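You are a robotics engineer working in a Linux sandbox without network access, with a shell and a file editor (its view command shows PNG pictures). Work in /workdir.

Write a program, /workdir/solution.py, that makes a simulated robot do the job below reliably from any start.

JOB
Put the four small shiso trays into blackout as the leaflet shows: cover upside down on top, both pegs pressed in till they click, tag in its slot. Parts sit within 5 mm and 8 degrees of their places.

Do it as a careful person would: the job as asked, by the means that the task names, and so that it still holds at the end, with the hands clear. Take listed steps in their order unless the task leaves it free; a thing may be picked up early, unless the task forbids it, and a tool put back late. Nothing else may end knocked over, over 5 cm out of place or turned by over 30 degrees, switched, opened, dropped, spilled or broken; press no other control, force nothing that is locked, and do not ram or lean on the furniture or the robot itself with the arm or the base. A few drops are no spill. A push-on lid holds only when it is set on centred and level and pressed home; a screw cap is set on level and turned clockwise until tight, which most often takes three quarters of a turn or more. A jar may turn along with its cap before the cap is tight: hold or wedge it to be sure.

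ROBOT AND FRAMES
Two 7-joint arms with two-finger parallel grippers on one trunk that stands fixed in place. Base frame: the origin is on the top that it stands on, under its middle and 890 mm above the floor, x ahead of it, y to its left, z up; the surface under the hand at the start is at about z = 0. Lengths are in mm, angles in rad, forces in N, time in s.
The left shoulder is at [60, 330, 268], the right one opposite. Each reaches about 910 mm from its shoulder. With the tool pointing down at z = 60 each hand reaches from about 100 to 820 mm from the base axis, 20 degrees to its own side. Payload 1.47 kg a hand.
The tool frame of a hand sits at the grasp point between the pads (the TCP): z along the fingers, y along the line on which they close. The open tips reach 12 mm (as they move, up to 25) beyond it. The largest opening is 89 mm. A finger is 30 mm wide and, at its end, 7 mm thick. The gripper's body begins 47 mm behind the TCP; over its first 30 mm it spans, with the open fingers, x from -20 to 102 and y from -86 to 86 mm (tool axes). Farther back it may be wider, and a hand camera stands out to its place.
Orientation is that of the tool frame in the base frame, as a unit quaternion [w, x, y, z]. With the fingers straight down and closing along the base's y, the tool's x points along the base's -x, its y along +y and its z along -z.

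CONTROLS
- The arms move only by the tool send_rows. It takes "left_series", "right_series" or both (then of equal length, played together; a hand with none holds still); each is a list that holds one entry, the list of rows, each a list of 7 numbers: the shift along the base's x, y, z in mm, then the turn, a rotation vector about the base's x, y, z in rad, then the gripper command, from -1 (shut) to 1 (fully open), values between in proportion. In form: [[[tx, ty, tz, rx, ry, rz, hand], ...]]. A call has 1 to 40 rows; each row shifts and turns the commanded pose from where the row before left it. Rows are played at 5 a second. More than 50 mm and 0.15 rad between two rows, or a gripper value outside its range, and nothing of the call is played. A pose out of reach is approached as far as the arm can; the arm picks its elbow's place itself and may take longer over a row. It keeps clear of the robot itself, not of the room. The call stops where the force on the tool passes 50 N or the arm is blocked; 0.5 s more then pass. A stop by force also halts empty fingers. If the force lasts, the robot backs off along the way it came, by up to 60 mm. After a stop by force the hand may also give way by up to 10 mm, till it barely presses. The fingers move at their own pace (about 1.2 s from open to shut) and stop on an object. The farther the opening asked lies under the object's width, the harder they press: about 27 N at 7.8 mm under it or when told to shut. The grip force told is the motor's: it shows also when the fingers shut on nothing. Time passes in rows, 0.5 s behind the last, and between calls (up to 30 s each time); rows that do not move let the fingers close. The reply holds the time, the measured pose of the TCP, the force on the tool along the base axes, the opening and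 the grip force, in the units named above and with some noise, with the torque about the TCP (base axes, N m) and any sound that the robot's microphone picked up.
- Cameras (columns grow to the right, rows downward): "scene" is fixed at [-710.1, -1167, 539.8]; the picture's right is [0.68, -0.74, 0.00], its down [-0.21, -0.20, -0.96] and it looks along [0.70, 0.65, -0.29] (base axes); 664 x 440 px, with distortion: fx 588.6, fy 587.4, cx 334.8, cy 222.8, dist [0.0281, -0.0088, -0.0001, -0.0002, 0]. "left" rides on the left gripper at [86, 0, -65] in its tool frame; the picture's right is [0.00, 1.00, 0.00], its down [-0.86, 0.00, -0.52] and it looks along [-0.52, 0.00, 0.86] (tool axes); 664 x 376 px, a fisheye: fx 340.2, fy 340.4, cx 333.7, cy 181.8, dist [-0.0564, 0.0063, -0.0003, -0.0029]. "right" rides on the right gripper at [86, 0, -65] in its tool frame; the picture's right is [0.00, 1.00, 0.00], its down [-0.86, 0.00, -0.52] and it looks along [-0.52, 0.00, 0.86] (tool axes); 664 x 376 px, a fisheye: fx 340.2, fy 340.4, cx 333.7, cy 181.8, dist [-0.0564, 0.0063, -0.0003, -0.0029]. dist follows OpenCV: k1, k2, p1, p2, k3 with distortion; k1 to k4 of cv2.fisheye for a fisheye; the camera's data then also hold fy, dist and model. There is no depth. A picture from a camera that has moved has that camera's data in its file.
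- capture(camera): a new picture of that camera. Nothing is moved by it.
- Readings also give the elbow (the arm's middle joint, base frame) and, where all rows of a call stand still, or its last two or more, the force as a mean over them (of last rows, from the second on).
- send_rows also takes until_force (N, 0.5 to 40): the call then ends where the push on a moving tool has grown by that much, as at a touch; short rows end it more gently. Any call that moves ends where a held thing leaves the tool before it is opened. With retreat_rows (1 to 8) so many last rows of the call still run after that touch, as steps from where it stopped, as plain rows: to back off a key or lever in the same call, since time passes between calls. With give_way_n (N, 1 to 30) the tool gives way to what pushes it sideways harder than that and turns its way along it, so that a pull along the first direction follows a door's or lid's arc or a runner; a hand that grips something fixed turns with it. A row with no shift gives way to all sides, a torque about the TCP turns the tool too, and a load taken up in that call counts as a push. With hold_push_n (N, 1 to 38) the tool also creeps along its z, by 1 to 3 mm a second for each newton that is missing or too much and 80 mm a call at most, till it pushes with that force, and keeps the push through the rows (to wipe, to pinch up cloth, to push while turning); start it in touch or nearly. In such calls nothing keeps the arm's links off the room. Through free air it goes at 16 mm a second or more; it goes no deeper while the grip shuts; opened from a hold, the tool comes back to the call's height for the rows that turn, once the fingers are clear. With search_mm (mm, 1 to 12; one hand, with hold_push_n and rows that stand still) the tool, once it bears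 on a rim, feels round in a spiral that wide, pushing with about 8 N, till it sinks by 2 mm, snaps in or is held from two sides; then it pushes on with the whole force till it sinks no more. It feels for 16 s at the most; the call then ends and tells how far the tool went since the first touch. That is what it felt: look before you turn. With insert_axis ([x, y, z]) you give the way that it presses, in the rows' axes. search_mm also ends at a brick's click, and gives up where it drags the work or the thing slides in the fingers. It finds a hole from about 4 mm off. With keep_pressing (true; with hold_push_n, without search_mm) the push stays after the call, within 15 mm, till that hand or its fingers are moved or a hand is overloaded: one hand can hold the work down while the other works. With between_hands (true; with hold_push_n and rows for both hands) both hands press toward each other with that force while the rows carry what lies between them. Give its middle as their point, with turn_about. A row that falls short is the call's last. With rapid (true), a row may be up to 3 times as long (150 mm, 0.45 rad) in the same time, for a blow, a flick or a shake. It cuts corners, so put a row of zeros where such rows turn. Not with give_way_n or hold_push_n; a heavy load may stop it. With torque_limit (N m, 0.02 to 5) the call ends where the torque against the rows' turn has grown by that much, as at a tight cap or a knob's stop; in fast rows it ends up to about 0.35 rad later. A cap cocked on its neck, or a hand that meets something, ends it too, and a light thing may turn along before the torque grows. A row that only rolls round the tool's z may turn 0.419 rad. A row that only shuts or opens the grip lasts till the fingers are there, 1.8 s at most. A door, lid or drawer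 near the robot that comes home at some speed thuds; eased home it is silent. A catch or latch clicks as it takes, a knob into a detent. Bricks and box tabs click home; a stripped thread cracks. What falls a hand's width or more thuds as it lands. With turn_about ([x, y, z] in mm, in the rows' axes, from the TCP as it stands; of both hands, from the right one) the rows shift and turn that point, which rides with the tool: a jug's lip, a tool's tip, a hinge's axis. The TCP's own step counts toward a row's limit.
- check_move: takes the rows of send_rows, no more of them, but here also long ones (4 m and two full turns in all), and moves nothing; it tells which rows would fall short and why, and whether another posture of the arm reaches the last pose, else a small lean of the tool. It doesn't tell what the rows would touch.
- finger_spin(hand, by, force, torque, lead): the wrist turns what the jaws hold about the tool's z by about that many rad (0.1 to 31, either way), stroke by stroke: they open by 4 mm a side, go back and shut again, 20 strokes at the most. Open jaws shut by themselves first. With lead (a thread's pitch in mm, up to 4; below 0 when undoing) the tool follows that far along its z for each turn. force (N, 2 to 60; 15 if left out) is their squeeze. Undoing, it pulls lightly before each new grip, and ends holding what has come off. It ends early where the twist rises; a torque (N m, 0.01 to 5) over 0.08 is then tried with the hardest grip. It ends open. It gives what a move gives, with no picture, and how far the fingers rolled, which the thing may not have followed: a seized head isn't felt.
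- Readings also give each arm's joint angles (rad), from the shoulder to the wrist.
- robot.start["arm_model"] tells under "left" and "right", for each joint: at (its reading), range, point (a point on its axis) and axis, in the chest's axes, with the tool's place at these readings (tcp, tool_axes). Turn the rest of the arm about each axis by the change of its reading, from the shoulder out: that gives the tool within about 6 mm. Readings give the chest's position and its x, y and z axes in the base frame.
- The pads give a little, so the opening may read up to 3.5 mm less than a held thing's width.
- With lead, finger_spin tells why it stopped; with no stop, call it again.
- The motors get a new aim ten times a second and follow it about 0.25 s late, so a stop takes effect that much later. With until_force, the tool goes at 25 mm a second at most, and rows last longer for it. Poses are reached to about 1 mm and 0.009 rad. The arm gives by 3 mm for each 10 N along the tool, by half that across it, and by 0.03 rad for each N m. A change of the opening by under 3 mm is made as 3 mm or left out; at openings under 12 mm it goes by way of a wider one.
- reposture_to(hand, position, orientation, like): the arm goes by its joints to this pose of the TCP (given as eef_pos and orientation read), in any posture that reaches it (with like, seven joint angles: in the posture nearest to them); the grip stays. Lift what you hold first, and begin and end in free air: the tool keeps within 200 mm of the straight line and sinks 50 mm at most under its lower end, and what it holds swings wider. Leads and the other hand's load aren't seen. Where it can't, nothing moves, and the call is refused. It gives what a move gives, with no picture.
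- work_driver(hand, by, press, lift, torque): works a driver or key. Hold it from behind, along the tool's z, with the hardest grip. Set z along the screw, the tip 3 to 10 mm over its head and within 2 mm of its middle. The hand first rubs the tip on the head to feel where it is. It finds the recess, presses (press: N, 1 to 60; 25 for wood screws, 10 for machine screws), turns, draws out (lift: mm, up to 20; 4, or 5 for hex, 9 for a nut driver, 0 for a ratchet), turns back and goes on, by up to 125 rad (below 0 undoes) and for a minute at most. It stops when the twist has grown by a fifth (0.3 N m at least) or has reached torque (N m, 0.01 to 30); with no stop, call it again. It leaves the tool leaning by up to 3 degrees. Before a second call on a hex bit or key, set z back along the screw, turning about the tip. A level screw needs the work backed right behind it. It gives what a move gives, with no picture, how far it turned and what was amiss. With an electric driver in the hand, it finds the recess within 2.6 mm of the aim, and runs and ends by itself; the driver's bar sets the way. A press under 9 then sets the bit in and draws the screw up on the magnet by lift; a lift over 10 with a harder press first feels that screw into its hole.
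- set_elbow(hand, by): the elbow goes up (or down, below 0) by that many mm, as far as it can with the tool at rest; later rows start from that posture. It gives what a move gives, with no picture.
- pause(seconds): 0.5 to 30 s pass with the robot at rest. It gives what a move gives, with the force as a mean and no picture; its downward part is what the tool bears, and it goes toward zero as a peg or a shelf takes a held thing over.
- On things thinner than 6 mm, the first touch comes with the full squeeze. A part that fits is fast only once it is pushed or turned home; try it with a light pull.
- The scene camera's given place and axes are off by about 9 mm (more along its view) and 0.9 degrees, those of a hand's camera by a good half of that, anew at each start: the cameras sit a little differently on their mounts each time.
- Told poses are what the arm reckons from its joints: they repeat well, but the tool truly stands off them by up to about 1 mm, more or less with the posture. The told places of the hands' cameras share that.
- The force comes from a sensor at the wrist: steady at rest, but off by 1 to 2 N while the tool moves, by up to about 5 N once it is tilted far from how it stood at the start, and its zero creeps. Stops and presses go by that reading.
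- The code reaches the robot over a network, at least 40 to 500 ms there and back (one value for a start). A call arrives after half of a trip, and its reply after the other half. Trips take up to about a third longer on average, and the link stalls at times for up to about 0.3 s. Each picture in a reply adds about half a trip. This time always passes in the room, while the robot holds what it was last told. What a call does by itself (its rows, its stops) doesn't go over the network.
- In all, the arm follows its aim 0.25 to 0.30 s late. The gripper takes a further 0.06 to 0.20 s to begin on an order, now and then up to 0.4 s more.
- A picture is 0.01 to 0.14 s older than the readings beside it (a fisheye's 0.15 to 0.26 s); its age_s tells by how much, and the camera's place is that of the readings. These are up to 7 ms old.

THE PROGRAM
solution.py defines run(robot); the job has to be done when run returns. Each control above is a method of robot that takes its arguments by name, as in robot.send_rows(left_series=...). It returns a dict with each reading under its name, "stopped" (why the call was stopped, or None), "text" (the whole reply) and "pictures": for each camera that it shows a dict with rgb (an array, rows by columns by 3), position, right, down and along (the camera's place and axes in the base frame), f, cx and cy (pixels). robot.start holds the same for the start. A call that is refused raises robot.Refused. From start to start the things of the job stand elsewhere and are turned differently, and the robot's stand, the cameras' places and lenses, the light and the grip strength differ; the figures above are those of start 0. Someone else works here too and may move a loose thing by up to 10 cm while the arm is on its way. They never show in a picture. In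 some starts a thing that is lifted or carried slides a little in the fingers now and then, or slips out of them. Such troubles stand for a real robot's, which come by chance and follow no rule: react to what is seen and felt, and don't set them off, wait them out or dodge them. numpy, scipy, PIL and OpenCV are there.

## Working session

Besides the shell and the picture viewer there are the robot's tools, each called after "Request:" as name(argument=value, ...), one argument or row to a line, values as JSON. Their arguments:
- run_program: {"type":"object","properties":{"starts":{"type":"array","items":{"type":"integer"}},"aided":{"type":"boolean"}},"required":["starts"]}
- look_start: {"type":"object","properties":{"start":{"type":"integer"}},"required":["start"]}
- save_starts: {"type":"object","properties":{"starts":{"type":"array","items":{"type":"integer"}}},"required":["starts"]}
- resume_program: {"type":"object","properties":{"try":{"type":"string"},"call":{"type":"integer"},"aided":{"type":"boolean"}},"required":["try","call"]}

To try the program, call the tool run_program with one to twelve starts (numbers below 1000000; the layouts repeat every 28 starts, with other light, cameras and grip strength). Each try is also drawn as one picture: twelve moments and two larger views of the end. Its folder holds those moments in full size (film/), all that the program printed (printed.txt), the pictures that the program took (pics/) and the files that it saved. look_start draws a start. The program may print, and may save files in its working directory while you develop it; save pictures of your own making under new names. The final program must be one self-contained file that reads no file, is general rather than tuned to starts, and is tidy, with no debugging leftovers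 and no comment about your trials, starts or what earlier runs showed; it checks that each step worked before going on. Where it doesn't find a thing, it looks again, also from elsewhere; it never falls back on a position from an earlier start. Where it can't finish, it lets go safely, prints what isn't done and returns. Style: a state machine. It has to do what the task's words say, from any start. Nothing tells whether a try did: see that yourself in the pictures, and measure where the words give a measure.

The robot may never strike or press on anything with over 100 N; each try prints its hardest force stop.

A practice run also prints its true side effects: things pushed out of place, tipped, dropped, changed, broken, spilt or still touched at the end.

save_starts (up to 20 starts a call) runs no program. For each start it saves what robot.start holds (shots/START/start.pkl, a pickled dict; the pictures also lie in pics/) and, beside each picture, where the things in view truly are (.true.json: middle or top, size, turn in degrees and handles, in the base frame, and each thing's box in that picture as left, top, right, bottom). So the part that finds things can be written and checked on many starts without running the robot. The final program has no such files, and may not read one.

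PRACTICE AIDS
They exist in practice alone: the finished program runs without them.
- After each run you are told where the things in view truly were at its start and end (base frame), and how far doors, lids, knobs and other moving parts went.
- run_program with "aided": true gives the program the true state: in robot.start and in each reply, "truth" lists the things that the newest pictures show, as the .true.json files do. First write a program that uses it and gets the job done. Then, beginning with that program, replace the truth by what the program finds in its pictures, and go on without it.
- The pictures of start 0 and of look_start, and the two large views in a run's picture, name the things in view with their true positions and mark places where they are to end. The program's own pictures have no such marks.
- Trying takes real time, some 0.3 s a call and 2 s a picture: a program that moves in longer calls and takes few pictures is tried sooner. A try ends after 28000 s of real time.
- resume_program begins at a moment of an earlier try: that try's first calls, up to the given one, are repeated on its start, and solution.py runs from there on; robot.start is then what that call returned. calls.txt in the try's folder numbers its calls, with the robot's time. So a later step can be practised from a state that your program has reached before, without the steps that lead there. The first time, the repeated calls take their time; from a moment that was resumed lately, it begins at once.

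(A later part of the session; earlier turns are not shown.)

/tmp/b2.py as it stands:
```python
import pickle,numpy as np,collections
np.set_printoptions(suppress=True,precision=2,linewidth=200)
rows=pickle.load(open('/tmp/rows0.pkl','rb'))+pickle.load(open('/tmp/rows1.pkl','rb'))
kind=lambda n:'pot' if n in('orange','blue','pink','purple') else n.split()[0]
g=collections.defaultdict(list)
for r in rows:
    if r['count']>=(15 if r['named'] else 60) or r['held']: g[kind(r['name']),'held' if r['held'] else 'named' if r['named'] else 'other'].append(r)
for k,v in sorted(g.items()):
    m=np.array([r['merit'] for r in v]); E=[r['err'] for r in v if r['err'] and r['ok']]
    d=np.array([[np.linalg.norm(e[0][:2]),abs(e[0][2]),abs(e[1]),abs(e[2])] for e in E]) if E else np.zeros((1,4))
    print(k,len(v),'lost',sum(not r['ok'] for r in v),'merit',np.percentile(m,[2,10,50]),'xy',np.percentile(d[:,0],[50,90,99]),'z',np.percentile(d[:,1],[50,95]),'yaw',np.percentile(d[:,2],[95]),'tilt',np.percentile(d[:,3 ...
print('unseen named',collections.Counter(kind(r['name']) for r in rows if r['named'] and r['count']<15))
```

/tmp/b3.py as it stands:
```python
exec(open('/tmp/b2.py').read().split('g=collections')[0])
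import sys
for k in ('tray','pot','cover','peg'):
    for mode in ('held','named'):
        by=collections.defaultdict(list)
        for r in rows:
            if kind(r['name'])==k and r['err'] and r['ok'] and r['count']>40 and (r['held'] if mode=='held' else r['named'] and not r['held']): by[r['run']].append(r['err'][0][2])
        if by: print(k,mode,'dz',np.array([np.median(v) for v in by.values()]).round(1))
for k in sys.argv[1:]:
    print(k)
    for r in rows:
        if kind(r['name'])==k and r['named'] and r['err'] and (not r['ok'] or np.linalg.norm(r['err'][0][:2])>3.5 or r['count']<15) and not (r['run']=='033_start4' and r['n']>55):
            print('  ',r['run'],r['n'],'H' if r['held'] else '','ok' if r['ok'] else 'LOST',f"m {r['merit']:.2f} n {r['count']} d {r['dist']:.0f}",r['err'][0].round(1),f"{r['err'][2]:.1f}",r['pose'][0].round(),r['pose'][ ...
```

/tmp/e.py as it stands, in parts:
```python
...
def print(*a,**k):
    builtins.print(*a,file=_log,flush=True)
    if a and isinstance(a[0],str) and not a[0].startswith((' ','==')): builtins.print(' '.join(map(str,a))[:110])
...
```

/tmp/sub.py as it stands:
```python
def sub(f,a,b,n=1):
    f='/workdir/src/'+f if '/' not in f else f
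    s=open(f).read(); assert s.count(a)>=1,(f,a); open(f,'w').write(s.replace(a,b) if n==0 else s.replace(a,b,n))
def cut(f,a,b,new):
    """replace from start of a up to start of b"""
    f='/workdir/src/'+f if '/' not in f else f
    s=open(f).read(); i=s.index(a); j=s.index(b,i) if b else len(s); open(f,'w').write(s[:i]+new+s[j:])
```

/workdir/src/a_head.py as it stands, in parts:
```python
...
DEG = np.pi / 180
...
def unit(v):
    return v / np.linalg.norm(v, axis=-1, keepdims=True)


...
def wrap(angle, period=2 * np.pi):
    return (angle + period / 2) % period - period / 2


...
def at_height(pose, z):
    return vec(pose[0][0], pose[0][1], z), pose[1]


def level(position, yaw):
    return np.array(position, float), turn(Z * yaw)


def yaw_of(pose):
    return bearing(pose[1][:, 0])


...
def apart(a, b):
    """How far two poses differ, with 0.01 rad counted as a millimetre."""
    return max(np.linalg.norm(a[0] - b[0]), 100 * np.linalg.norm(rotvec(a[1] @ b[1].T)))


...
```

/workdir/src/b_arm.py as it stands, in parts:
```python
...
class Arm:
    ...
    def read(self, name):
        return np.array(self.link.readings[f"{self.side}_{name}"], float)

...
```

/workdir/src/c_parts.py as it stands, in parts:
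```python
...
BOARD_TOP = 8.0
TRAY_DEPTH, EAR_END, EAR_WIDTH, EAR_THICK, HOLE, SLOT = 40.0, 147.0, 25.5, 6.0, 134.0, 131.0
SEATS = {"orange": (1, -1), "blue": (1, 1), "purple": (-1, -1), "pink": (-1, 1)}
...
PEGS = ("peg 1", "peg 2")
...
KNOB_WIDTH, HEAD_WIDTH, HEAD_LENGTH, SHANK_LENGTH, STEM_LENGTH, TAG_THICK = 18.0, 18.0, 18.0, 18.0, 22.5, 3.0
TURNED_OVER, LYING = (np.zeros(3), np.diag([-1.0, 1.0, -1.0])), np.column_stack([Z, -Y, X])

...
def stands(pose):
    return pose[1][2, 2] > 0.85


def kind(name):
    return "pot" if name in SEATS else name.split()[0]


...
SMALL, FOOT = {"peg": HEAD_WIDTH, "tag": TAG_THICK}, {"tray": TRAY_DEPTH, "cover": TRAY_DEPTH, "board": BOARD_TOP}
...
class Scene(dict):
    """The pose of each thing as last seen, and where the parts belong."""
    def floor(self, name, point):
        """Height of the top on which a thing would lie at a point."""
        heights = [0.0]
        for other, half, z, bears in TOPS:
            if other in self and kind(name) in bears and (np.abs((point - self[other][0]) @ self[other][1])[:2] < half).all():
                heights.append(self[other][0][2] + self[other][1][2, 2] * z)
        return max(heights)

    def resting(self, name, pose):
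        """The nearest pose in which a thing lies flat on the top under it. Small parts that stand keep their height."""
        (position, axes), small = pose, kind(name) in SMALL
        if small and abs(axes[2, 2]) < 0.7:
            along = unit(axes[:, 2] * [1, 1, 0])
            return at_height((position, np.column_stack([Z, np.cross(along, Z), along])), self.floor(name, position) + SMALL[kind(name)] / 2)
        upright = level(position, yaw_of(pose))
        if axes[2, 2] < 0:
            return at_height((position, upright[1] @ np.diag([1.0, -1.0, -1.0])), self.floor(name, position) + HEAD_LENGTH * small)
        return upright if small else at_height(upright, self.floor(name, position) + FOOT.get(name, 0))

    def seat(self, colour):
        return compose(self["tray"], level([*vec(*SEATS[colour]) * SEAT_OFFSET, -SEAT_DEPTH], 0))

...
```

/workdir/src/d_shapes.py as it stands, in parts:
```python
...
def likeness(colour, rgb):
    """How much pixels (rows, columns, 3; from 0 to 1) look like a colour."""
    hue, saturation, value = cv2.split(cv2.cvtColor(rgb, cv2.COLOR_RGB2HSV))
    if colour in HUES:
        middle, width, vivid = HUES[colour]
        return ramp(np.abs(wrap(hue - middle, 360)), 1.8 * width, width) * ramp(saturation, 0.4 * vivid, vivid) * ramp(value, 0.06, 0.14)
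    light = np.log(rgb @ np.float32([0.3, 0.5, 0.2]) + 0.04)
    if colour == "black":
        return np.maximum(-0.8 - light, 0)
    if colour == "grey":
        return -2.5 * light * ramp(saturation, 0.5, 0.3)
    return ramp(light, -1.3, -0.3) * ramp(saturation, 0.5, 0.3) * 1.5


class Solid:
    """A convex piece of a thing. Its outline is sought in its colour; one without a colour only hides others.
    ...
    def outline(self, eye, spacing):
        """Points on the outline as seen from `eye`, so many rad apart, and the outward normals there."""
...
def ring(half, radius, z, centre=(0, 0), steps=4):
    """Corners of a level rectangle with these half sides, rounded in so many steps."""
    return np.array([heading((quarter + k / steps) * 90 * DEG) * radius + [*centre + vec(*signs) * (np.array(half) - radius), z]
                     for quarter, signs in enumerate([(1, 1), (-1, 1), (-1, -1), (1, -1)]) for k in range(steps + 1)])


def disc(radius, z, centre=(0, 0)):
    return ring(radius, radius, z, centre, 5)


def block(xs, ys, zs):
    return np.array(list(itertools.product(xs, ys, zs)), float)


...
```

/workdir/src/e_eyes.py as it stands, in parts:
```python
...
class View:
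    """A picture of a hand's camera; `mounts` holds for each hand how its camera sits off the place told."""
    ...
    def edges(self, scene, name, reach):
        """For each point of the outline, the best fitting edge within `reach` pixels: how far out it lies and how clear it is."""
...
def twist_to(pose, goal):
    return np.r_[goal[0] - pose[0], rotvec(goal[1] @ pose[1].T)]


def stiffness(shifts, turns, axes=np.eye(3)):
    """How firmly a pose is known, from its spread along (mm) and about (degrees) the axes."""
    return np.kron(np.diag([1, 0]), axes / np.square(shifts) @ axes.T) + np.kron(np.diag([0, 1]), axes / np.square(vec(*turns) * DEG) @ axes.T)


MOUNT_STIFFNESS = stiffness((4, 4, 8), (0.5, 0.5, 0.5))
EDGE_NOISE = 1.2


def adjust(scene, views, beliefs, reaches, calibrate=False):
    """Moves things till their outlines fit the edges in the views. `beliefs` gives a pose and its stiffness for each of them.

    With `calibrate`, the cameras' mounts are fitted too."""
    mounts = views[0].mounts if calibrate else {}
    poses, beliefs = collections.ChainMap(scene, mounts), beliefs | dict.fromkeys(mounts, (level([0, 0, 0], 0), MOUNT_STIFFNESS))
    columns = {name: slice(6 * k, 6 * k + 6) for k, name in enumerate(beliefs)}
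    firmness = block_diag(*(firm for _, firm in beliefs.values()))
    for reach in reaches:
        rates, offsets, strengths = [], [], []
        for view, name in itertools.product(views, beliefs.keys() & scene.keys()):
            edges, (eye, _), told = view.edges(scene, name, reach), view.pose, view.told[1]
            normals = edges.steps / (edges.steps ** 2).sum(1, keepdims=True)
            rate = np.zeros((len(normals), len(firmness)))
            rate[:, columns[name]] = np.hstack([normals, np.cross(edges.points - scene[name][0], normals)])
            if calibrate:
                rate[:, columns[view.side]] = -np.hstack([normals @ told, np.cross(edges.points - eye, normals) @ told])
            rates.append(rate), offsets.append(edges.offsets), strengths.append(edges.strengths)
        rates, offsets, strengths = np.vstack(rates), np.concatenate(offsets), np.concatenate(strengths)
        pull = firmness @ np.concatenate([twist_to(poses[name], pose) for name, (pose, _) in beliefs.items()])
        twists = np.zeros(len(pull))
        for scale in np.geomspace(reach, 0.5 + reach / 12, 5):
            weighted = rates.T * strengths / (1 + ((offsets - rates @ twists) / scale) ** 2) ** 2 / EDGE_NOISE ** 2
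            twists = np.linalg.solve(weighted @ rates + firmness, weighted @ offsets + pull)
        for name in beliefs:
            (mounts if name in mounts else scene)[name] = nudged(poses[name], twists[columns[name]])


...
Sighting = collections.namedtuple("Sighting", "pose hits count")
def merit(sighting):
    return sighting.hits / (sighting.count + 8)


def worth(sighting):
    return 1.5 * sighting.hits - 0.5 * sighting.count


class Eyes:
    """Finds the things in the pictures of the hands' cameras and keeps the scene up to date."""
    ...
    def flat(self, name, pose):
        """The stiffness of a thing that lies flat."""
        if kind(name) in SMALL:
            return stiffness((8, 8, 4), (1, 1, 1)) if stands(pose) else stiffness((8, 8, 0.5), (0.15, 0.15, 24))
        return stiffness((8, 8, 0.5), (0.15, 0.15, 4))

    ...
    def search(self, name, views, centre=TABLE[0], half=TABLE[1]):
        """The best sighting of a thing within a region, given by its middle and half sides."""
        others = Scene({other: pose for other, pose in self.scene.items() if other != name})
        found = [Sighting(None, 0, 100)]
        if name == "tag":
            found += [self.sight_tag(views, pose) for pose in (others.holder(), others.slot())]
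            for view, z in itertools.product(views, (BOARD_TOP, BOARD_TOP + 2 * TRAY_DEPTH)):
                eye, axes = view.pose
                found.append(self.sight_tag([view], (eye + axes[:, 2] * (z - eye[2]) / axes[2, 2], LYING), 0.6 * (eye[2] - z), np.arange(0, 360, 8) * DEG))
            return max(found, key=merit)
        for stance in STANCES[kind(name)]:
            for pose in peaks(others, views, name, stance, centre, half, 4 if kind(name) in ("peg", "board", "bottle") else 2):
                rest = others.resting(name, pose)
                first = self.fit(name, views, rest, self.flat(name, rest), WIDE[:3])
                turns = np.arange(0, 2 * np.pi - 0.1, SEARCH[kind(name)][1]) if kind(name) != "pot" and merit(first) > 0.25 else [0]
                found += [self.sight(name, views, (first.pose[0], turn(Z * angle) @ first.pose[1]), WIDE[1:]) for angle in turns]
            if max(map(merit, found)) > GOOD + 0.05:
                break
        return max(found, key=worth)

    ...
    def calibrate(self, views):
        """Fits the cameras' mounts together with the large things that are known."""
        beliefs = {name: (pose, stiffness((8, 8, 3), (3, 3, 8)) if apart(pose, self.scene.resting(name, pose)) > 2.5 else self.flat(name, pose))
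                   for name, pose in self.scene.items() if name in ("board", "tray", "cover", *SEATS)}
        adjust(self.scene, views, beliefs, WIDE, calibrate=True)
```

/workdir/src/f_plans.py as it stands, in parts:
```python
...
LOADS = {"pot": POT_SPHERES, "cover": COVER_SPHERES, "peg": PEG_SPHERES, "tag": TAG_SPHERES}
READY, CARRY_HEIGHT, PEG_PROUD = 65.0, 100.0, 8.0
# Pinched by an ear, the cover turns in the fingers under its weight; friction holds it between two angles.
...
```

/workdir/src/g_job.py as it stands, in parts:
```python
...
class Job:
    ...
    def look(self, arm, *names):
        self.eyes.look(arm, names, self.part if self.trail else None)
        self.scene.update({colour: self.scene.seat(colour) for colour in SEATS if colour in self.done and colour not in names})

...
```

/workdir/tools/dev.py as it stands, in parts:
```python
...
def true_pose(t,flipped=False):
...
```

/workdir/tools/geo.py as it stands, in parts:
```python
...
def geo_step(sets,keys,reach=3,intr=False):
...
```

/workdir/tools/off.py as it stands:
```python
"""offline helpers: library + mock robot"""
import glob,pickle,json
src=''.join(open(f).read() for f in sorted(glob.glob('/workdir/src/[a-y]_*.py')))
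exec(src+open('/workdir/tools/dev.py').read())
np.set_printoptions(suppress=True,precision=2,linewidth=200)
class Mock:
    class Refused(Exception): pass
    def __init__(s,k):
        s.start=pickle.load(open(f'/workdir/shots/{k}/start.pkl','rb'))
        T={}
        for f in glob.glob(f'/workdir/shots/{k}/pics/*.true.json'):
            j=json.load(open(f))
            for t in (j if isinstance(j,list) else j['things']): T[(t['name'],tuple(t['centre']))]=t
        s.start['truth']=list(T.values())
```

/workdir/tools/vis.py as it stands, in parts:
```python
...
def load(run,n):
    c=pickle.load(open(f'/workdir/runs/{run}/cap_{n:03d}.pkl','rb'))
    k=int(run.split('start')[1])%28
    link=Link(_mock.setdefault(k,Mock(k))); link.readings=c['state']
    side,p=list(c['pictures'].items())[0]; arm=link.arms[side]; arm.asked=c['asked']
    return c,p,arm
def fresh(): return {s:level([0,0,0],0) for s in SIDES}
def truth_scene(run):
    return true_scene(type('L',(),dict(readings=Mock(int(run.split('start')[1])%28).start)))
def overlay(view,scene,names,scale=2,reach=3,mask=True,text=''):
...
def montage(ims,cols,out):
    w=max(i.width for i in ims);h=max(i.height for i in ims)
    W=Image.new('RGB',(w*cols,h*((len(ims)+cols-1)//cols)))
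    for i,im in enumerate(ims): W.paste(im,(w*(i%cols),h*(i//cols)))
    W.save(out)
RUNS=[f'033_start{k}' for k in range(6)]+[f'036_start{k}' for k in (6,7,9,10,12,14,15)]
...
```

```bash
cd /workdir && python3 - <<'E'
exec(open('/tmp/sub.py').read())
sub('e_eyes.py','''EDGE_NOISE = 1.2
''','''# In pixels: the noise of an edge's place, and how much larger or smaller the light makes a whole outline look.
EDGE_NOISE, SWELL = 1.2, 0.35
''')
sub('e_eyes.py','''    columns = {name: slice(6 * k, 6 * k + 6) for k, name in enumerate(beliefs)}
    firmness = block_diag(*(firm for _, firm in beliefs.values()))''','''    columns = {name: slice(7 * k, 7 * k + 6) for k, name in enumerate(beliefs)}
    firmness = block_diag(*(block_diag(firm, SWELL ** -2) for _, firm in beliefs.values()))''')
sub('e_eyes.py','''np.cross(edges.points - scene[name][0], normals)])
''','''np.cross(edges.points - scene[name][0], normals)])
            rate[:, columns[name].stop] = 1
''')
sub('e_eyes.py','np.concatenate([twist_to(poses[name], pose) for','np.concatenate([np.r_[twist_to(poses[name], pose), 0] for')
sub('e_eyes.py','''            return stiffness((8, 8, 4), (1, 1, 1)) if stands(pose) else stiffness((8, 8, 0.5), (0.15, 0.15, 24))
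        return stiffness((8, 8, 0.5), (0.15, 0.15, 4))''','''            return stiffness((1, 1, 4), (1, 1, 1)) if stands(pose) and pose[0][2] > 45 else stiffness((8, 8, 0.05), (0.15, 0.15, 24))
        return stiffness((8, 8, 0.02), (0.02, 0.02, 4))''')
sub('e_eyes.py','''        beliefs = {name: (pose, stiffness((8, 8, 3), (3, 3, 8)) if apart(pose, self.scene.resting(name, pose)) > 2.5 else self.flat(name, pose))
                   for name, pose in self.scene.items() if name in ("board", "tray", "cover", *SEATS)}
''','''        beliefs = {}
        for name in self.scene.keys() & {"board", "tray", "cover", *SEATS}:
            pose, rest = self.scene[name], self.scene.resting(name, self.scene[name])
            beliefs[name] = (rest, self.flat(name, rest)) if apart(pose, rest) < 2.5 else (pose, stiffness((8, 8, 3), (3, 3, 8)))
''')
cut('c_parts.py','''        """The nearest pose in which a thing lies flat''','    def seat(','''        """The nearest pose in which a thing lies flat on the top under it, or a peg stands in a hole."""
        (position, axes), small = pose, kind(name) in SMALL
        if small and abs(axes[2, 2]) < 0.7:
            along = unit(axes[:, 2] * [1, 1, 0])
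            return at_height((position, np.column_stack([Z, np.cross(along, Z), along])), self.floor(name, position) + SMALL[kind(name)] / 2)
        upright = level(position, yaw_of(pose))
        if axes[2, 2] < 0:
            return at_height((position, upright[1] @ np.diag([1.0, -1.0, -1.0])), self.floor(name, position) + HEAD_LENGTH * small)
        if not small:
            return at_height(upright, self.floor(name, position) + FOOT.get(name, 0))
        hole = min((place(end)[0] for place in (self.rack, self.hole) for end in (1, -1)), key=lambda hole: np.linalg.norm(hole - position))
        if hole[2] > 45:
            return level([*hole[:2], np.clip(position[2], hole[2], hole[2] + PEG_PROUD)], 0)
        return level([*position[:2], hole[2]], 0)

''')
sub('f_plans.py','READY, CARRY_HEIGHT, PEG_PROUD = 65.0, 100.0, 8.0','READY, CARRY_HEIGHT = 65.0, 100.0')
sub('c_parts.py','''TURNED_OVER, LYING''','''PEG_PROUD = 8.0
TURNED_OVER, LYING''')
E
cat > /tmp/v8.py <<'E'
exec(open('/workdir/tools/vis.py').read())
import sys
for run in RUNS[int(sys.argv[1])::2]:
    ref=truth_scene(run); e=Eyes(None,Scene())
    views=[View(*load(run,n)[1:],e.mounts) for n in range(1,15)]; line=run
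    for name in (*SEATS,'tray','cal','tray','cover','board','leaflet','bottle','cal2',*PEGS):
        t=time.time()
        if name=='cal': e.calibrate(views[:8]); continue
        if name=='cal2': e.calibrate(views); continue
        s=e.search(name,views if name in PEGS else views[:8])
        if s.pose is None: line+=f' {name}:NONE'; continue
        e.scene[name]=s.pose
        r=min((ref[n] for n in (PEGS if name in PEGS else SEATS if name in SEATS else [name])),key=lambda p:np.linalg.norm(p[0]-s.pose[0]))
        d=np.linalg.norm((s.pose[0]-r[0])[:2]); y=wrap(yaw_of(s.pose)-yaw_of(r),{'pot':90,'cover':180,'bottle':180}.get(kind(name),360)*DEG)/DEG*(name not in PEGS)
        if name not in SEATS: line+=f' {name[:3]} {merit(s):.2f} {d:.0f},{y:.0f} z{s.pose[0][2]:.0f}|'
    print(line,[m[0].round(1).tolist() for m in e.mounts.values()]); pickle.dump((dict(e.scene),e.mounts),open(f'/tmp/found_{run}.pkl','wb'))
E
cat > /tmp/two.sh <<'E'
#!/bin/bash
python3 $1 0 > /tmp/o0.txt 2>&1 &
python3 $1 1 > /tmp/o1.txt 2>&1
wait; cat /tmp/o0.txt /tmp/o1.txt
E
chmod +x /tmp/two.sh; /tmp/two.sh /tmp/v8.py; /tmp/two.sh /tmp/b1.py; python3 /tmp/b2.py; python3 /tmp/b3.py
```

```text
033_start0 tray:NONE tray:NONE cov 0.84 1,0 z52| boa 0.49 1,0 z8| lea 0.43 5,0 z0| bot 0.37 3,-9 z0| peg 0.84 1,-0 z17| peg 0.84 1,0 z17| [[2.8, -1.2, 1.3], [-2.4, -3.9, -1.0]]
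033_start2 tra 0.36 6,-0 z40| tra 0.90 1,0 z40| cov 0.80 1,0 z40| boa 0.42 0,0 z8| lea 0.42 3,-0 z-0| bot 0.34 2,-10 z-0| peg 0.83 1,0 z29| peg 0.48 4,-0 z9| [[0.4, 1.1, 5.6], [-0.8, 3.7, -3.1]]
033_start4 tra 0.59 0,-0 z40| tra 0.94 1,0 z40| cov 0.78 1,-0 z40| boa 0.40 2,-0 z8| lea 0.51 3,-0 z-0| bot 0.22 410,9 z-0| peg 0.87 2,0 z17| peg 0.76 1,0 z18| [[-3.8, 2.8, -2.5], [-3.9, -1.2, -6.9]]
036_start6 tra 0.40 2,0 z40| tra 0.92 1,0 z40| cov 0.79 1,-0 z40| boa 0.41 2,-1 z8| leaflet:NONE bot 0.32 2,-10 z-0| peg 0.85 1,-0 z17| peg 0.83 0,-0 z18| [[0.4, 1.9, -12.5], [1.2, 2.4, 1.4]]
036_start9 tra 0.42 3,0 z40| tra 0.94 1,0 z40| cov 0.78 1,-0 z40| boa 0.38 1,-0 z8| lea 0.38 3,-0 z-0| bot 0.32 4,-11 z-0| peg 0.83 1,0 z17| peg 0.83 1,-0 z29| [[5.1, 2.3, -0.5], [-2.2, 1.4, -2.8]]
036_start12 tray:NONE tra 0.33 1,90 z40| cov 0.61 1,90 z51| boa 0.58 1,-0 z8| leaflet:NONE bot 0.47 1,-10 z0| peg 0.82 1,-0 z17| peg 0.79 1,0 z29| [[2.5, -1.9, 5.1], [-5.5, -0.6, -5.6]]
036_start15 tra 0.37 5,-0 z40| tra 0.94 1,-1 z40| cov 0.80 2,-1 z40| board:NONE lea 0.46 3,0 z-0| bot 0.31 4,-10 z-0| peg 0.83 1,-0 z9| peg 0.78 1,-0 z11| [[-4.3, 0.9, 7.1], [1.6, 0.9, 8.2]]
033_start1 tray:NONE tra 0.41 3,-0 z40| cov 0.75 2,0 z47| boa 0.64 1,-0 z8| lea 0.60 3,0 z0| bot 0.67 1,-10 z-0| peg 0.81 2,0 z17| peg 0.84 1,-0 z17| [[-4.7, 2.3, 12.5], [-1.7, 6.4, 10.3]]
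Traceback (most recent call last):
  File "/tmp/v8.py", line 10, in <module>
    s=e.search(name,views if name in PEGS else views[:8])
  File "<string>", line 1183, in search
  File "<string>", line 681, in resting
  File "<string>", line 681, in <genexpr>
  File "<string>", line 694, in hole
KeyError: 'tray'
Traceback (most recent call last):
  File "/tmp/b1.py", line 19, in <module>
    v=View(p,arm,m); s=Scene(c['prior']); s.update({k:sc[k] for k in('board','leaflet','bottle')}); e=Eyes(arm.link,s); e.mounts=m
                                                      ~~^^^
KeyError: 'leaflet'
('board', 'named') 1 lost 0 merit [0.68 0.68 0.68] xy [1.18 1.18 1.18] z [0. 0.] yaw [0.15] tilt [0.11] t 0.04
('board', 'other') 315 lost 19 merit [0.24 0.42 0.61] xy [1.26 3.13 5.38] z [0. 0.] yaw [0.49] tilt [0.24] t 0.03
('bottle', 'other') 1 lost 0 merit [0.72 0.72 0.72] xy [0. 0. 0.] z [0. 0.] yaw [0.] tilt [0.] t 0.02
('cover', 'named') 123 lost 16 merit [0.29 0.37 0.66] xy [ 1.22  7.88 10.03] z [1.57 3.33] yaw [1.57] tilt [2.36] t 0.34
('cover', 'other') 138 lost 3 merit [0.19 0.54 0.72] xy [ 1.92  6.83 35.34] z [1.09 4.06] yaw [1.24] tilt [2.22] t 0.29
('leaflet', 'other') 113 lost 13 merit [0.31 0.4  0.63] xy [0. 0. 0.] z [0. 0.] yaw [0.] tilt [0.] t 0.02
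('peg', 'held') 25 lost 0 merit [0.3  0.67 0.76] xy [1.39 2.73 3.11] z [0.81 2.55] yaw [0.] tilt [3.59] t 0.02
('peg', 'named') 156 lost 5 merit [0.13 0.29 0.79] xy [ 1.86  4.45 11.32] z [2.46 7.36] yaw [0.] tilt [2.91] t 0.14
('peg', 'other') 9 lost 0 merit [0.15 0.16 0.3 ] xy [1.46 2.28 2.79] z [0.37 0.6 ] yaw [0.] tilt [1.2] t 0.28
('pot', 'held') 59 lost 0 merit [0.65 0.78 0.83] xy [0.6  1.13 1.57] z [1.95 3.49] yaw [0.49] tilt [0.92] t 0.02
('pot', 'named') 185 lost 0 merit [0.39 0.62 0.71] xy [0.64 1.54 1.81] z [2.62 4.17] yaw [0.57] tilt [0.49] t 0.11
('pot', 'other') 76 lost 0 merit [0.62 0.71 0.8 ] xy [0.91 1.94 3.46] z [1.65 4.01] yaw [0.77] tilt [0.33] t 0.06
('tag', 'held') 7 lost 0 merit [0.   0.   0.14] xy [0.65 1.45 1.75] z [0.65 7.17] yaw [0.38] tilt [1.9] t 0.00
('tag', 'named') 53 lost 25 merit [0.  0.  0.3] xy [  1.09  35.43 549.43] z [ 0.97 72.5 ] yaw [0.24] tilt [0.13] t 0.27
('tag', 'other') 120 lost 21 merit [0.17 0.31 0.87] xy [  0.71   2.37 440.26] z [ 1.83 29.54] yaw [0.35] tilt [90.] t 0.19
('tray', 'named') 229 lost 7 merit [0.39 0.61 0.82] xy [0.84 1.73 3.72] z [1.98 3.24] yaw [0.64] tilt [0.12] t 0.06
('tray', 'other') 93 lost 4 merit [0.16 0.68 0.81] xy [1.22 2.1  4.34] z [1.97 3.56] yaw [0.64] tilt [0.06] t 0.05
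unseen named Counter({'peg': 8, 'tag': 7, 'tray': 4})
tray named dz [-3.9 -2.9 -1.9 -1.5 -2.4 -1.7 -2.1  0.  -2.8 -3.  -1.1  0.5 -2.7]
pot held dz [-3.4 -3.  -1.7 -1.  -2.  -1.3 -2.4  0.1 -3.  -2.  -0.9  0.4 -3.4]
pot named dz [-4.1 -3.6 -2.  -2.2 -2.6 -2.1 -2.7 -0.5 -3.3 -3.5 -1.6  0.  -3.2]
cover named dz [-3.1 -2.3 -1.  -1.1 -1.5 -0.6 -1.3  0.  -2.8 -3.  -0.   0.5 -2.7]
peg held dz [-2.3 -1.4 -0.9 -0.5 -0.9 -0.6  1.7  0.4 -1.  -2.3  0.5  0.5]
peg named dz [-3.4  1.6  2.2  1.1  1.2  1.1 -0.1  0.   2.7 -1.5 -1.1  1.5 -2.7]
```

```bash
cd /workdir && python3 - <<'E'
exec(open('/tmp/sub.py').read())
sub('c_parts.py','''        """Height of the top on which a thing would lie at a point."""
        heights = [0.0]''','''        """Height of the top on which a thing would lie at a point; parts count as lying on the board till that is found."""
        heights = [BOARD_TOP if "board" not in self and name in ("tray", "cover", *SEATS) else 0.0]''')
sub('e_eyes.py','return 1.5 * sighting.hits - 0.5 * sighting.count','return sighting.hits * merit(sighting)')
sub('e_eyes.py','found = [Sighting(None, 0, 100)]','found = [Sighting(None, 0, 0)]')
s=open('/tmp/v8.py').read().replace("(*SEATS,'tray','cal','tray','cover','board','leaflet','bottle','cal2',*PEGS)","('tray',*SEATS,'board','cal','tray','cover','board',*SEATS,'leaflet','bottle','cal2',*PEGS)")
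open('/tmp/v8.py','w').write(s)
E
/tmp/two.sh /tmp/v8.py; /tmp/two.sh /tmp/b1.py; python3 /tmp/b2.py; python3 /tmp/b3.py
```

```text
033_start0 tra 0.37 5,-1 z48| boa 0.30 5,-0 z8| tra 0.93 1,-0 z48| cov 0.83 1,0 z48| boa 0.69 1,-0 z8| lea 0.53 4,0 z0| bot 0.73 2,-10 z0| peg 0.83 1,-0 z17| peg 0.84 1,0 z17| [[2.8, -1.4, 1.5], [-3.7, -3.7, -1.5]]
033_start2 tra 0.36 2,0 z48| boa 0.20 3,180 z8| tra 0.92 1,0 z48| cov 0.83 1,0 z48| boa 0.72 0,0 z8| lea 0.54 4,-0 z0| bot 0.68 0,-10 z0| peg 0.83 1,0 z29| peg 0.46 9,0 z18| [[0.5, 1.3, 5.3], [-0.9, 3.9, -3.5]]
033_start4 tra 0.45 2,0 z48| boa 0.42 4,-0 z8| tra 0.94 1,0 z48| cov 0.77 1,-0 z48| boa 0.77 1,0 z8| lea 0.62 2,-0 z0| bot 0.72 1,-10 z-0| peg 0.87 2,0 z17| peg 0.79 1,0 z18| [[-3.8, 2.9, -2.6], [-3.9, -1.2, -7.1]]
036_start6 tra 0.38 3,0 z48| boa 0.25 3,-1 z8| tra 0.92 1,0 z48| cov 0.79 1,0 z48| boa 0.70 0,-0 z8| lea 0.65 3,-0 z0| bot 0.75 1,-10 z-0| peg 0.84 1,-0 z17| peg 0.82 0,-0 z18| [[0.4, 2.1, -12.8], [1.2, 2.5, 1.1]]
036_start9 tra 0.39 4,0 z48| boa 0.26 5,-0 z8| tra 0.94 1,0 z48| cov 0.78 1,-0 z48| boa 0.68 1,0 z8| lea 0.49 3,-0 z0| bot 0.72 1,-10 z0| peg 0.82 1,0 z17| peg 0.82 1,-0 z29| [[5.1, 2.6, -0.9], [-2.2, 1.7, -3.4]]
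036_start12 tra 0.34 3,0 z48| boa 0.35 3,-0 z8| tra 0.91 0,0 z48| cov 0.83 1,-0 z48| boa 0.70 1,-0 z8| lea 0.63 3,0 z0| bot 0.73 1,-10 z-0| peg 0.82 1,-0 z17| peg 0.79 1,0 z29| [[2.4, -1.8, 5.1], [-5.4, -0.7, -5.5]]
036_start15 tra 0.53 6,-0 z48| boa 0.36 6,-1 z8| tra 0.94 1,-1 z48| cov 0.80 2,-1 z48| boa 0.69 1,-1 z8| lea 0.54 3,-0 z0| bot 0.73 1,-10 z-0| peg 0.85 1,-0 z17| peg 0.83 1,0 z29| [[-4.2, 4.8, -0.8], [1.8, 4.8, 0.6]]
033_start1 tra 0.26 9,-180 z48| boa 0.17 6,-0 z8| tra 0.92 1,-0 z48| cov 0.75 2,-0 z48| boa 0.66 2,-0 z8| lea 0.60 3,-0 z0| bot 0.69 2,-10 z-0| peg 0.81 2,0 z17| peg 0.83 1,-0 z17| [[-4.6, 2.4, 12.5], [-1.7, 6.5, 10.1]]
033_start3 tra 0.29 9,0 z48| boa 0.27 7,1 z8| tra 0.93 1,0 z48| cov 0.82 1,-0 z48| boa 0.69 1,0 z8| lea 0.58 5,0 z0| bot 0.72 1,-10 z-0| peg 0.85 0,0 z29| peg 0.83 0,0 z29| [[2.9, -0.0, 7.4], [-6.9, -1.6, 3.2]]
033_start5 tra 0.35 5,-0 z48| boa 0.28 6,0 z8| tra 0.90 1,0 z48| cov 0.68 2,0 z48| boa 0.67 1,0 z8| lea 0.50 4,-0 z0| bot 0.68 1,-10 z0| peg 0.81 1,0 z17| peg 0.86 1,0 z18| [[6.2, -1.0, 4.6], [2.5, -2.1, 0.9]]
036_start7 tra 0.45 4,-0 z48| boa 0.17 4,180 z8| tra 0.90 1,-0 z48| cov 0.69 1,-0 z48| boa 0.74 1,-0 z8| lea 0.51 5,0 z0| bot 0.68 4,-10 z-0| peg 0.89 0,-0 z17| peg 0.84 1,0 z29| [[0.6, -1.0, -1.2], [1.0, 4.9, 6.6]]
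036_start10 tra 0.43 1,-0 z48| boa 0.34 5,-0 z8| tra 0.96 0,0 z48| cov 0.80 0,-0 z48| boa 0.67 0,0 z8| lea 0.58 3,-0 z0| bot 0.70 1,-10 z-0| peg 0.87 0,0 z17| peg 0.84 1,0 z17| [[1.8, -3.0, -3.2], [-0.1, -2.0, 6.7]]
036_start14 tra 0.38 6,0 z48| boa 0.34 6,0 z8| tra 0.88 1,-0 z48| cov 0.77 2,-0 z48| boa 0.68 1,0 z8| lea 0.52 4,0 z0| bot 0.76 0,-10 z0| peg 0.81 1,0 z17| peg 0.81 1,0 z29| [[-1.5, 3.3, 5.1], [0.5, 3.3, -11.1]]
('board', 'named') 1 lost 0 merit [0.68 0.68 0.68] xy [0.74 0.74 0.74] z [0. 0.] yaw [0.1] tilt [0.01] t 0.04
('board', 'other') 316 lost 13 merit [0.29 0.43 0.65] xy [1.03 2.12 3.32] z [0. 0.] yaw [0.44] tilt [0.01] t 0.03
('bottle', 'other') 1 lost 0 merit [0.6 0.6 0.6] xy [0. 0. 0.] z [0. 0.] yaw [0.] tilt [0.] t 0.02
('cover', 'named') 123 lost 14 merit [0.22 0.38 0.65] xy [ 1.15  7.62 16.45] z [0.1  3.22] yaw [1.66] tilt [2.44] t 0.37
('cover', 'other') 127 lost 3 merit [0.2  0.53 0.72] xy [ 1.96  7.72 15.15] z [0.12 3.77] yaw [1.83] tilt [3.07] t 0.28
('leaflet', 'other') 115 lost 11 merit [0.33 0.41 0.59] xy [0. 0. 0.] z [0. 0.] yaw [0.] tilt [0.] t 0.02
('peg', 'held') 25 lost 0 merit [0.32 0.61 0.72] xy [1.31 2.28 2.76] z [0.64 2.1 ] yaw [0.] tilt [3.71] t 0.02
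('peg', 'named') 156 lost 9 merit [0.12 0.27 0.78] xy [1.31 4.49 6.37] z [1.55 7.39] yaw [0.] tilt [2.28] t 0.18
('peg', 'other') 8 lost 0 merit [0.16 0.16 0.29] xy [0.96 1.71 2.19] z [0. 0.] yaw [0.] tilt [1.3] t 0.32
('pot', 'held') 59 lost 0 merit [0.73 0.8  0.84] xy [0.63 1.05 1.38] z [0.31 0.87] yaw [0.51] tilt [0.79] t 0.02
('pot', 'named') 185 lost 0 merit [0.2  0.62 0.71] xy [0.62 1.25 2.05] z [0.5  0.61] yaw [0.59] tilt [0.46] t 0.12
('pot', 'other') 75 lost 0 merit [0.64 0.73 0.8 ] xy [0.82 1.59 2.35] z [0.5 0.5] yaw [0.62] tilt [0.] t 0.05
('tag', 'held') 7 lost 0 merit [0.  0.  0.1] xy [0.65 1.45 1.75] z [0.65 7.17] yaw [0.38] tilt [1.9] t 0.00
('tag', 'named') 53 lost 25 merit [0.   0.   0.27] xy [  0.99  35.46 551.39] z [ 0.17 72.39] yaw [0.24] tilt [0.02] t 0.30
('tag', 'other') 120 lost 20 merit [0.18 0.35 0.87] xy [  0.69   2.25 436.38] z [ 0.06 27.5 ] yaw [0.35] tilt [90.] t 0.18
('tray', 'named') 228 lost 8 merit [0.37 0.61 0.81] xy [0.94 1.84 3.44] z [0.   0.01] yaw [0.65] tilt [0.] t 0.07
('tray', 'other') 91 lost 5 merit [0.13 0.7  0.81] xy [1.17 2.05 5.68] z [0. 0.] yaw [0.63] tilt [0.] t 0.05
unseen named Counter({'peg': 8, 'tag': 7, 'tray': 5})
tray named dz [ 0.  0. -0.  0.  0. -0.  0.  0.  0.  0.  0.  0.  0.]
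pot held dz [ 0.4  0.2  0.1  0.5  0.1  0.5 -0.   0.2  0.3  0.2  0.4 -0.   0.2]
pot named dz [-0.5 -0.5 -0.3 -0.5 -0.5 -0.5 -0.5 -0.5 -0.5 -0.5 -0.5 -0.3 -0.5]
cover named dz [-0.   0.  -0.   0.  -0.1  0.4  0.8  0.   0.   0.   0.5  0.   0. ]
peg held dz [-0.   0.6  0.6  0.4  0.5  1.   2.6  0.5  1.7 -0.2  1.3  0.2]
peg named dz [0.  2.9 1.6 2.  2.3 2.3 2.4 0.  5.2 2.2 0.  0.  0. ]
```

```bash
cd /workdir && cat > /tmp/b4.py <<'E'
exec(open('/workdir/tools/vis.py').read())
import sys
rows=pickle.load(open('/tmp/rows0.pkl','rb'))+pickle.load(open('/tmp/rows1.pkl','rb'))
names=sys.argv[1].split(','); ims=[]
for a in sys.argv[2:]:
    run,n=a.split(':'); run=[r for r in RUNS if r.endswith('start'+run)][0]; n=int(n)
    sc,m=pickle.load(open(f'/tmp/found_{run}.pkl','rb')); c,p,arm=load(run,n); v=View(p,arm,m)
    rs=[r for r in rows if r['run']==run and r['n']==n]; s=Scene(rs[-1]['scene'])
    v.rgb0=v.rgb
    im=overlay(v,s,names,scale=1,text=a+' '+' '.join(f"{r['name']} {r['merit']:.2f} {r['count']} {r['err'] and r['err'][0].round()}" for r in rs if r['name'] in names),mask=False)
    ims.append(im.point(lambda x:int(255*(x/255)**.7)))
montage(ims,2,'/workdir/view/m.png')
E
python3 /tmp/b3.py cover | tail -n +7; python3 /tmp/b4.py cover 6:30 15:28 6:31 10:32 5:31 5:34 1:50 9:36
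```

```text
cover
   033_start0 41  LOST m 0.17 n 134 d 276 [ 41.2 -52.4   1.2] -14.0 [ 335. -191.   48.] -1.0
   033_start0 43  LOST m 0.29 n 85 d 157 [-0.8  0.4 -0.2] -14.0 [ 293. -139.   47.] -1.0
   033_start0 45  LOST m 0.36 n 83 d 158 [ 0.  -0.7 -0.2] -14.0 [ 294. -140.   47.] -1.0
   033_start0 47  LOST m 0.37 n 84 d 157 [ 0.3 -0.3 -0. ] -14.0 [ 294. -139.   47.] -1.0
   033_start0 48  ok m 0.58 n 223 d 331 [ 3.9  1.2 -0.7] -1.7 [ 299. -142.   47.] -0.98
   033_start0 49  LOST m 0.35 n 84 d 157 [ 0.5 -0.4 -0.2] -14.0 [ 295. -139.   47.] -1.0
   033_start0 50  ok m 0.58 n 224 d 331 [ 4.7  1.  -0.5] -1.8 [ 300. -142.   47.] -0.98
   033_start0 51  LOST m 0.22 n 89 d 158 [-0.7  0.1 -0.4] -14.0 [ 293. -139.   47.] -1.0
   033_start0 52  ok m 0.59 n 223 d 330 [ 4.   0.7 -0.8] -1.7 [ 299. -142.   47.] -0.98
   033_start0 53  LOST m 0.23 n 91 d 157 [-0.4  0.1  0.1] -14.0 [ 294. -139.   47.] -1.0
   033_start0 55  LOST m 0.27 n 92 d 158 [-0.4 -0.1 -0. ] -14.0 [ 294. -139.   47.] -1.0
   033_start0 57  LOST m 0.21 n 95 d 157 [-1.   0.5 -0.1] -14.0 [ 293. -139.   47.] -1.0
   033_start2 47  ok m 0.74 n 112 d 335 [ 4.  -8.5  0. ] 0.0 [ 338. -131.   48.] -1.0
   033_start4 41  ok m 0.36 n 103 d 286 [ 7.7 -0.8  0. ] 0.0 [325. -68.  48.] -1.0
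   033_start4 51  ok m 0.42 n 82 d 181 [  2.4 -23.9  -1.6] 8.9 [317. -92.  86.] 0.99
   036_start6 30  LOST m 0.41 n 141 d 251 [0. 0. 0.] 0.0 [ 320. -503.   48.] 1.0
   036_start6 31  ok m 0.45 n 146 d 340 [ 6.4  3.6 -2.1] 2.6 [ 303. -115.   46.] -1.0
   036_start6 35  ok m 0.26 n 110 d 291 [  4.5 -16.4   0. ] 0.0 [ 299. -125.   48.] -1.0
   036_start6 43  ok m 0.64 n 122 d 251 [-7.8 -2.8 -1.1] 1.1 [ 288. -112.   47.] -1.0
   036_start6 49  ok m 0.74 n 119 d 329 [ 1.5 -8.1  0. ] 0.0 [ 296. -117.   48.] -1.0
   036_start12 33  ok m 0.67 n 111 d 333 [ 2.6 -6.8  0. ] 0.0 [ 248. -123.   48.] -1.0
   036_start12 48  ok m 0.70 n 120 d 336 [ 2.5 -7.6  0. ] 0.0 [ 249. -137.   48.] -1.0
   036_start15 28  LOST m 0.40 n 141 d 251 [0. 0. 0.] 0.0 [ 293. -509.   48.] 1.0
   036_start15 29  ok m 0.53 n 105 d 327 [-0.1  7.7  0. ] 0.0 [ 327. -166.   48.] -1.0
   036_start15 33  ok m 0.42 n 64 d 278 [-0.  7.  0.] 0.0 [ 338. -167.   48.] -1.0
   036_start15 37  ok m 0.56 n 71 d 250 [-4.4 -0.8  4.6] 3.5 [ 335. -175.   53.] -1.0
   036_start15 38  ok m 0.48 n 107 d 254 [-6.3 -2.5  8.7] 3.9 [ 332. -177.   57.] -1.0
   033_start1 29  ok m 0.64 n 128 d 319 [0.5 6.8 0. ] 0.0 [ 331. -171.   48.] -1.0
   033_start1 50  ok m 0.73 n 102 d 320 [ 2.7 -8.2  0. ] 0.0 [ 345. -187.   48.] -1.0
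   033_start3 30  ok m 0.59 n 119 d 324 [-6.9  2.3  0. ] 0.0 [ 333. -178.   48.] -1.0
   033_start3 44  ok m 0.64 n 152 d 327 [5.  0.5 0.8] 6.5 [ 347. -180.   49.] -0.99
   033_start5 31  ok m 0.69 n 135 d 325 [2.2 7.5 0. ] 0.0 [ 311. -201.   48.] -1.0
   033_start5 34  ok m 0.57 n 116 d 280 [0.1 7.4 0. ] 0.0 [ 309. -201.   48.] -1.0
   033_start5 35  ok m 0.51 n 132 d 279 [ 0.3  6.  -0.1] 1.8 [ 316. -204.   48.] -1.0
   033_start5 47  ok m 0.66 n 130 d 328 [ 0.  -6.6  0. ] 0.0 [ 315. -215.   48.] -1.0
   036_start7 30  LOST m 0.38 n 134 d 245 [ 0.  0. -0.] 0.0 [ 287. -300.   48.] 1.0
   036_start7 31  ok m 0.65 n 113 d 319 [-6.8  3.4  0. ] 0.0 [253.  57.  48.] -1.0
   036_start7 43  ok m 0.66 n 102 d 289 [-6.7 -1.5  0. ] 0.0 [263.  59.  48.] -1.0
   036_start10 31  LOST m 0.44 n 139 d 244 [0. 0. 0.] 0.0 [ 379. -572.   48.] 1.0
   036_start10 32  ok m 0.37 n 142 d 319 [-0.9  7.5  0. ] 0.0 [ 353. -173.   48.] -1.0
   036_start10 45  ok m 0.66 n 107 d 261 [0.6 3.9 0. ] 0.0 [ 342. -176.   48.] -1.0
   036_start10 51  ok m 0.65 n 166 d 322 [-0.2 -4.   4. ] 0.8 [ 341. -184.   52.] -1.0
   036_start14 33  LOST m 0.39 n 137 d 263 [-0.2  0.6 -0.4] 0.0 [ 355. -508.   48.] 1.0
   036_start14 34  ok m 0.46 n 151 d 337 [0.9 7.7 0. ] 0.0 [ 332. -122.   48.] -1.0
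```

View /workdir/view/m.png

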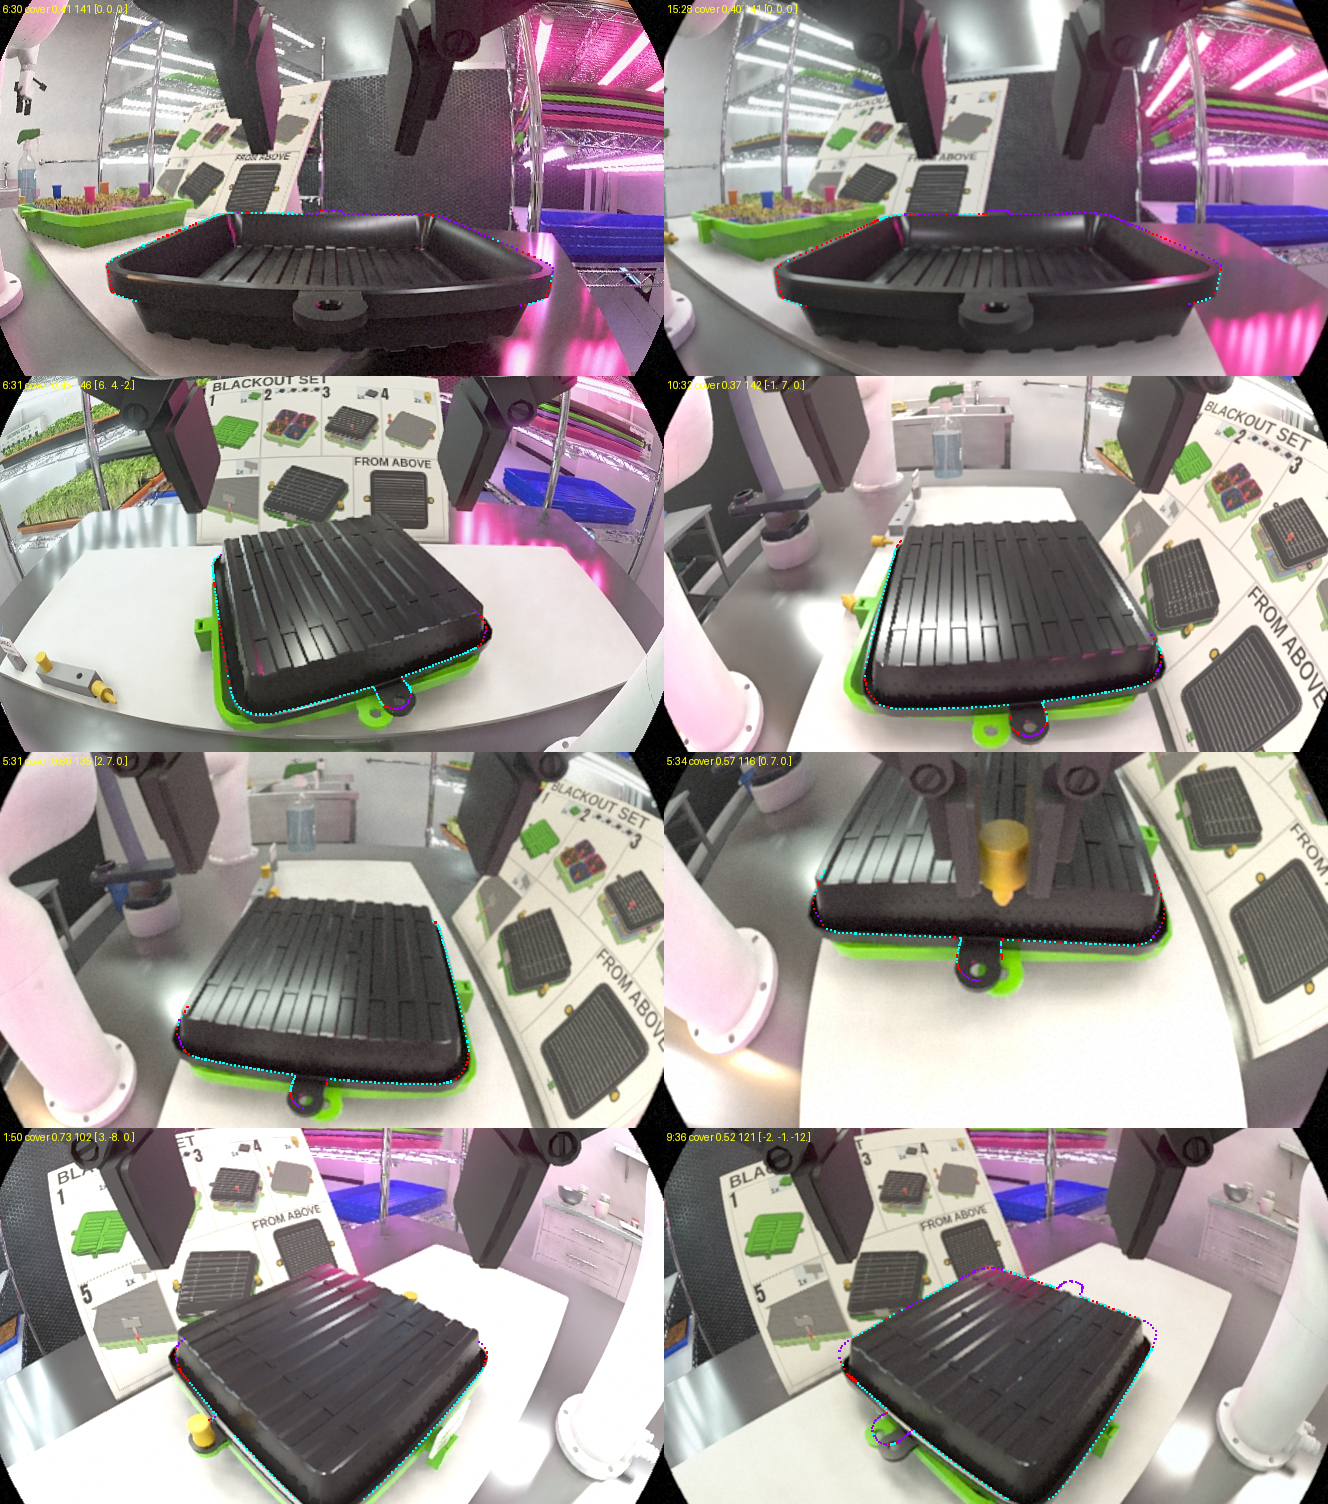

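```bash
cd /workdir && python3 - <<'E'
exec(open('/tmp/sub.py').read())
sub('d_shapes.py','''    light = np.log(rgb @ np.float32([0.3, 0.5, 0.2]) + 0.04)
    if colour == "black":
        return np.maximum(-0.8 - light, 0)
''','''    light = np.log(rgb @ np.float32([0.3, 0.5, 0.2]) + 0.04)
    if colour == "black":
        return np.maximum(-0.5 - np.log(np.exp(light) + 0.08), 0) * 1.3 * (1 - likeness("green", rgb))
''')
E
cat > /tmp/b5.py <<'E'
exec(open('/workdir/tools/vis.py').read()); exec(open('/workdir/tools/geo.py').read())
import copy
S0=dict(SHAPES)
G=dict(t0=119.4,t1=118.8,tr=24.,ts=12.7,b0=107.,b1=103.,br=16.,bz=39.,er=12.7,en=11.2,e0=1.2,et=3.8,z0=0.)
def shapes(t0,t1,tr,ts,b0,b1,br,bz,er,en,e0,et,z0):
    def shell(colour):
        return [Solid(colour, ring(t0, tr-t1+t0, z0, steps=3), ring(t1, tr, -ts, steps=3)), Solid(colour, ring(b0, br, -ts,steps=3), ring(b1, br, -bz,steps=3)),
            *[Solid(colour, disc(er, e0, (0, end * HOLE)), disc(er, -et, (0, end * HOLE)), block((-en, en), [end * 119], (e0, -et))) for end in (1, -1)]]
    return {**S0,'tray':shell('green')+S0['tray'][4:],'cover':shell('black')}
import sys
name=('cover','tray')[int(sys.argv[1])]
SHAPES=shapes(**G); items=[]
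for run in RUNS:
    if run in('033_start0','033_start4'): continue
    sc,m=pickle.load(open(f'/tmp/found_{run}.pkl','rb'))
    for f in sorted(glob.glob(f'/workdir/runs/{run}/cap_*.pkl'))[14:52]:
        n=int(f[-7:-4]); c,p,arm=load(run,n)
        if name not in c['names']: continue
        v=View(p,arm,m); v.told=v.pose; v.mounts=fresh(); s=Scene(c['prior']); s['board']=sc['board']
        for k,w in (('cover','cover'),('tray','watering')):
            t=[t for t in c['truth'] if w in t['name']]
            if t: s[k]=true_pose(t[0])
        if len(v.outline(s,name)[0])>40: items.append((run,n,v,s,{name:(s[name],stiffness((.7,.7,.3),(.1,.1,.4)))}))
print(len(items))
keys=list(G)
for it,reach in enumerate((4,3,2,2)):
    for run,n,v,s,B in items: adjust(s,[v],B,(reach,reach))
    MS=MOUNT_STIFFNESS; MOUNT_STIFFNESS=np.diag([1e4]*3+[1e9]*3)
    sd,res=geo_step([(v.mounts,B,[(v,s,{name:name})]) for run,n,v,s,B in items],keys,reach); MOUNT_STIFFNESS=MS
print(name,{k:float(G[k]) for k in keys},{int(k[1]):[float(x) for x in v] for k,v in res.items()})
print({k:float(v) for k,v in sd.items()})
E
/tmp/two.sh /tmp/b5.py
```

```text
96
Traceback (most recent call last):
  File "/tmp/b5.py", line 29, in <module>
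    sd,res=geo_step([(v.mounts,B,[(v,s,{name:name})]) for run,n,v,s,B in items],keys,reach); MOUNT_STIFFNESS=MS
           ~~~~~~~~^^^^^^^^^^^^^^^^^^^^^^^^^^^^^^^^^^^^^^^^^^^^^^^^^^^^^^^^^^^^^^^^^^^^^^^^
  File "<string>", line 22, in geo_step
AttributeError: 'Solid' object has no attribute 'corners'
186
Traceback (most recent call last):
  File "/tmp/b5.py", line 29, in <module>
    sd,res=geo_step([(v.mounts,B,[(v,s,{name:name})]) for run,n,v,s,B in items],keys,reach); MOUNT_STIFFNESS=MS
           ~~~~~~~~^^^^^^^^^^^^^^^^^^^^^^^^^^^^^^^^^^^^^^^^^^^^^^^^^^^^^^^^^^^^^^^^^^^^^^^^
  File "<string>", line 22, in geo_step
AttributeError: 'Solid' object has no attribute 'corners'
```

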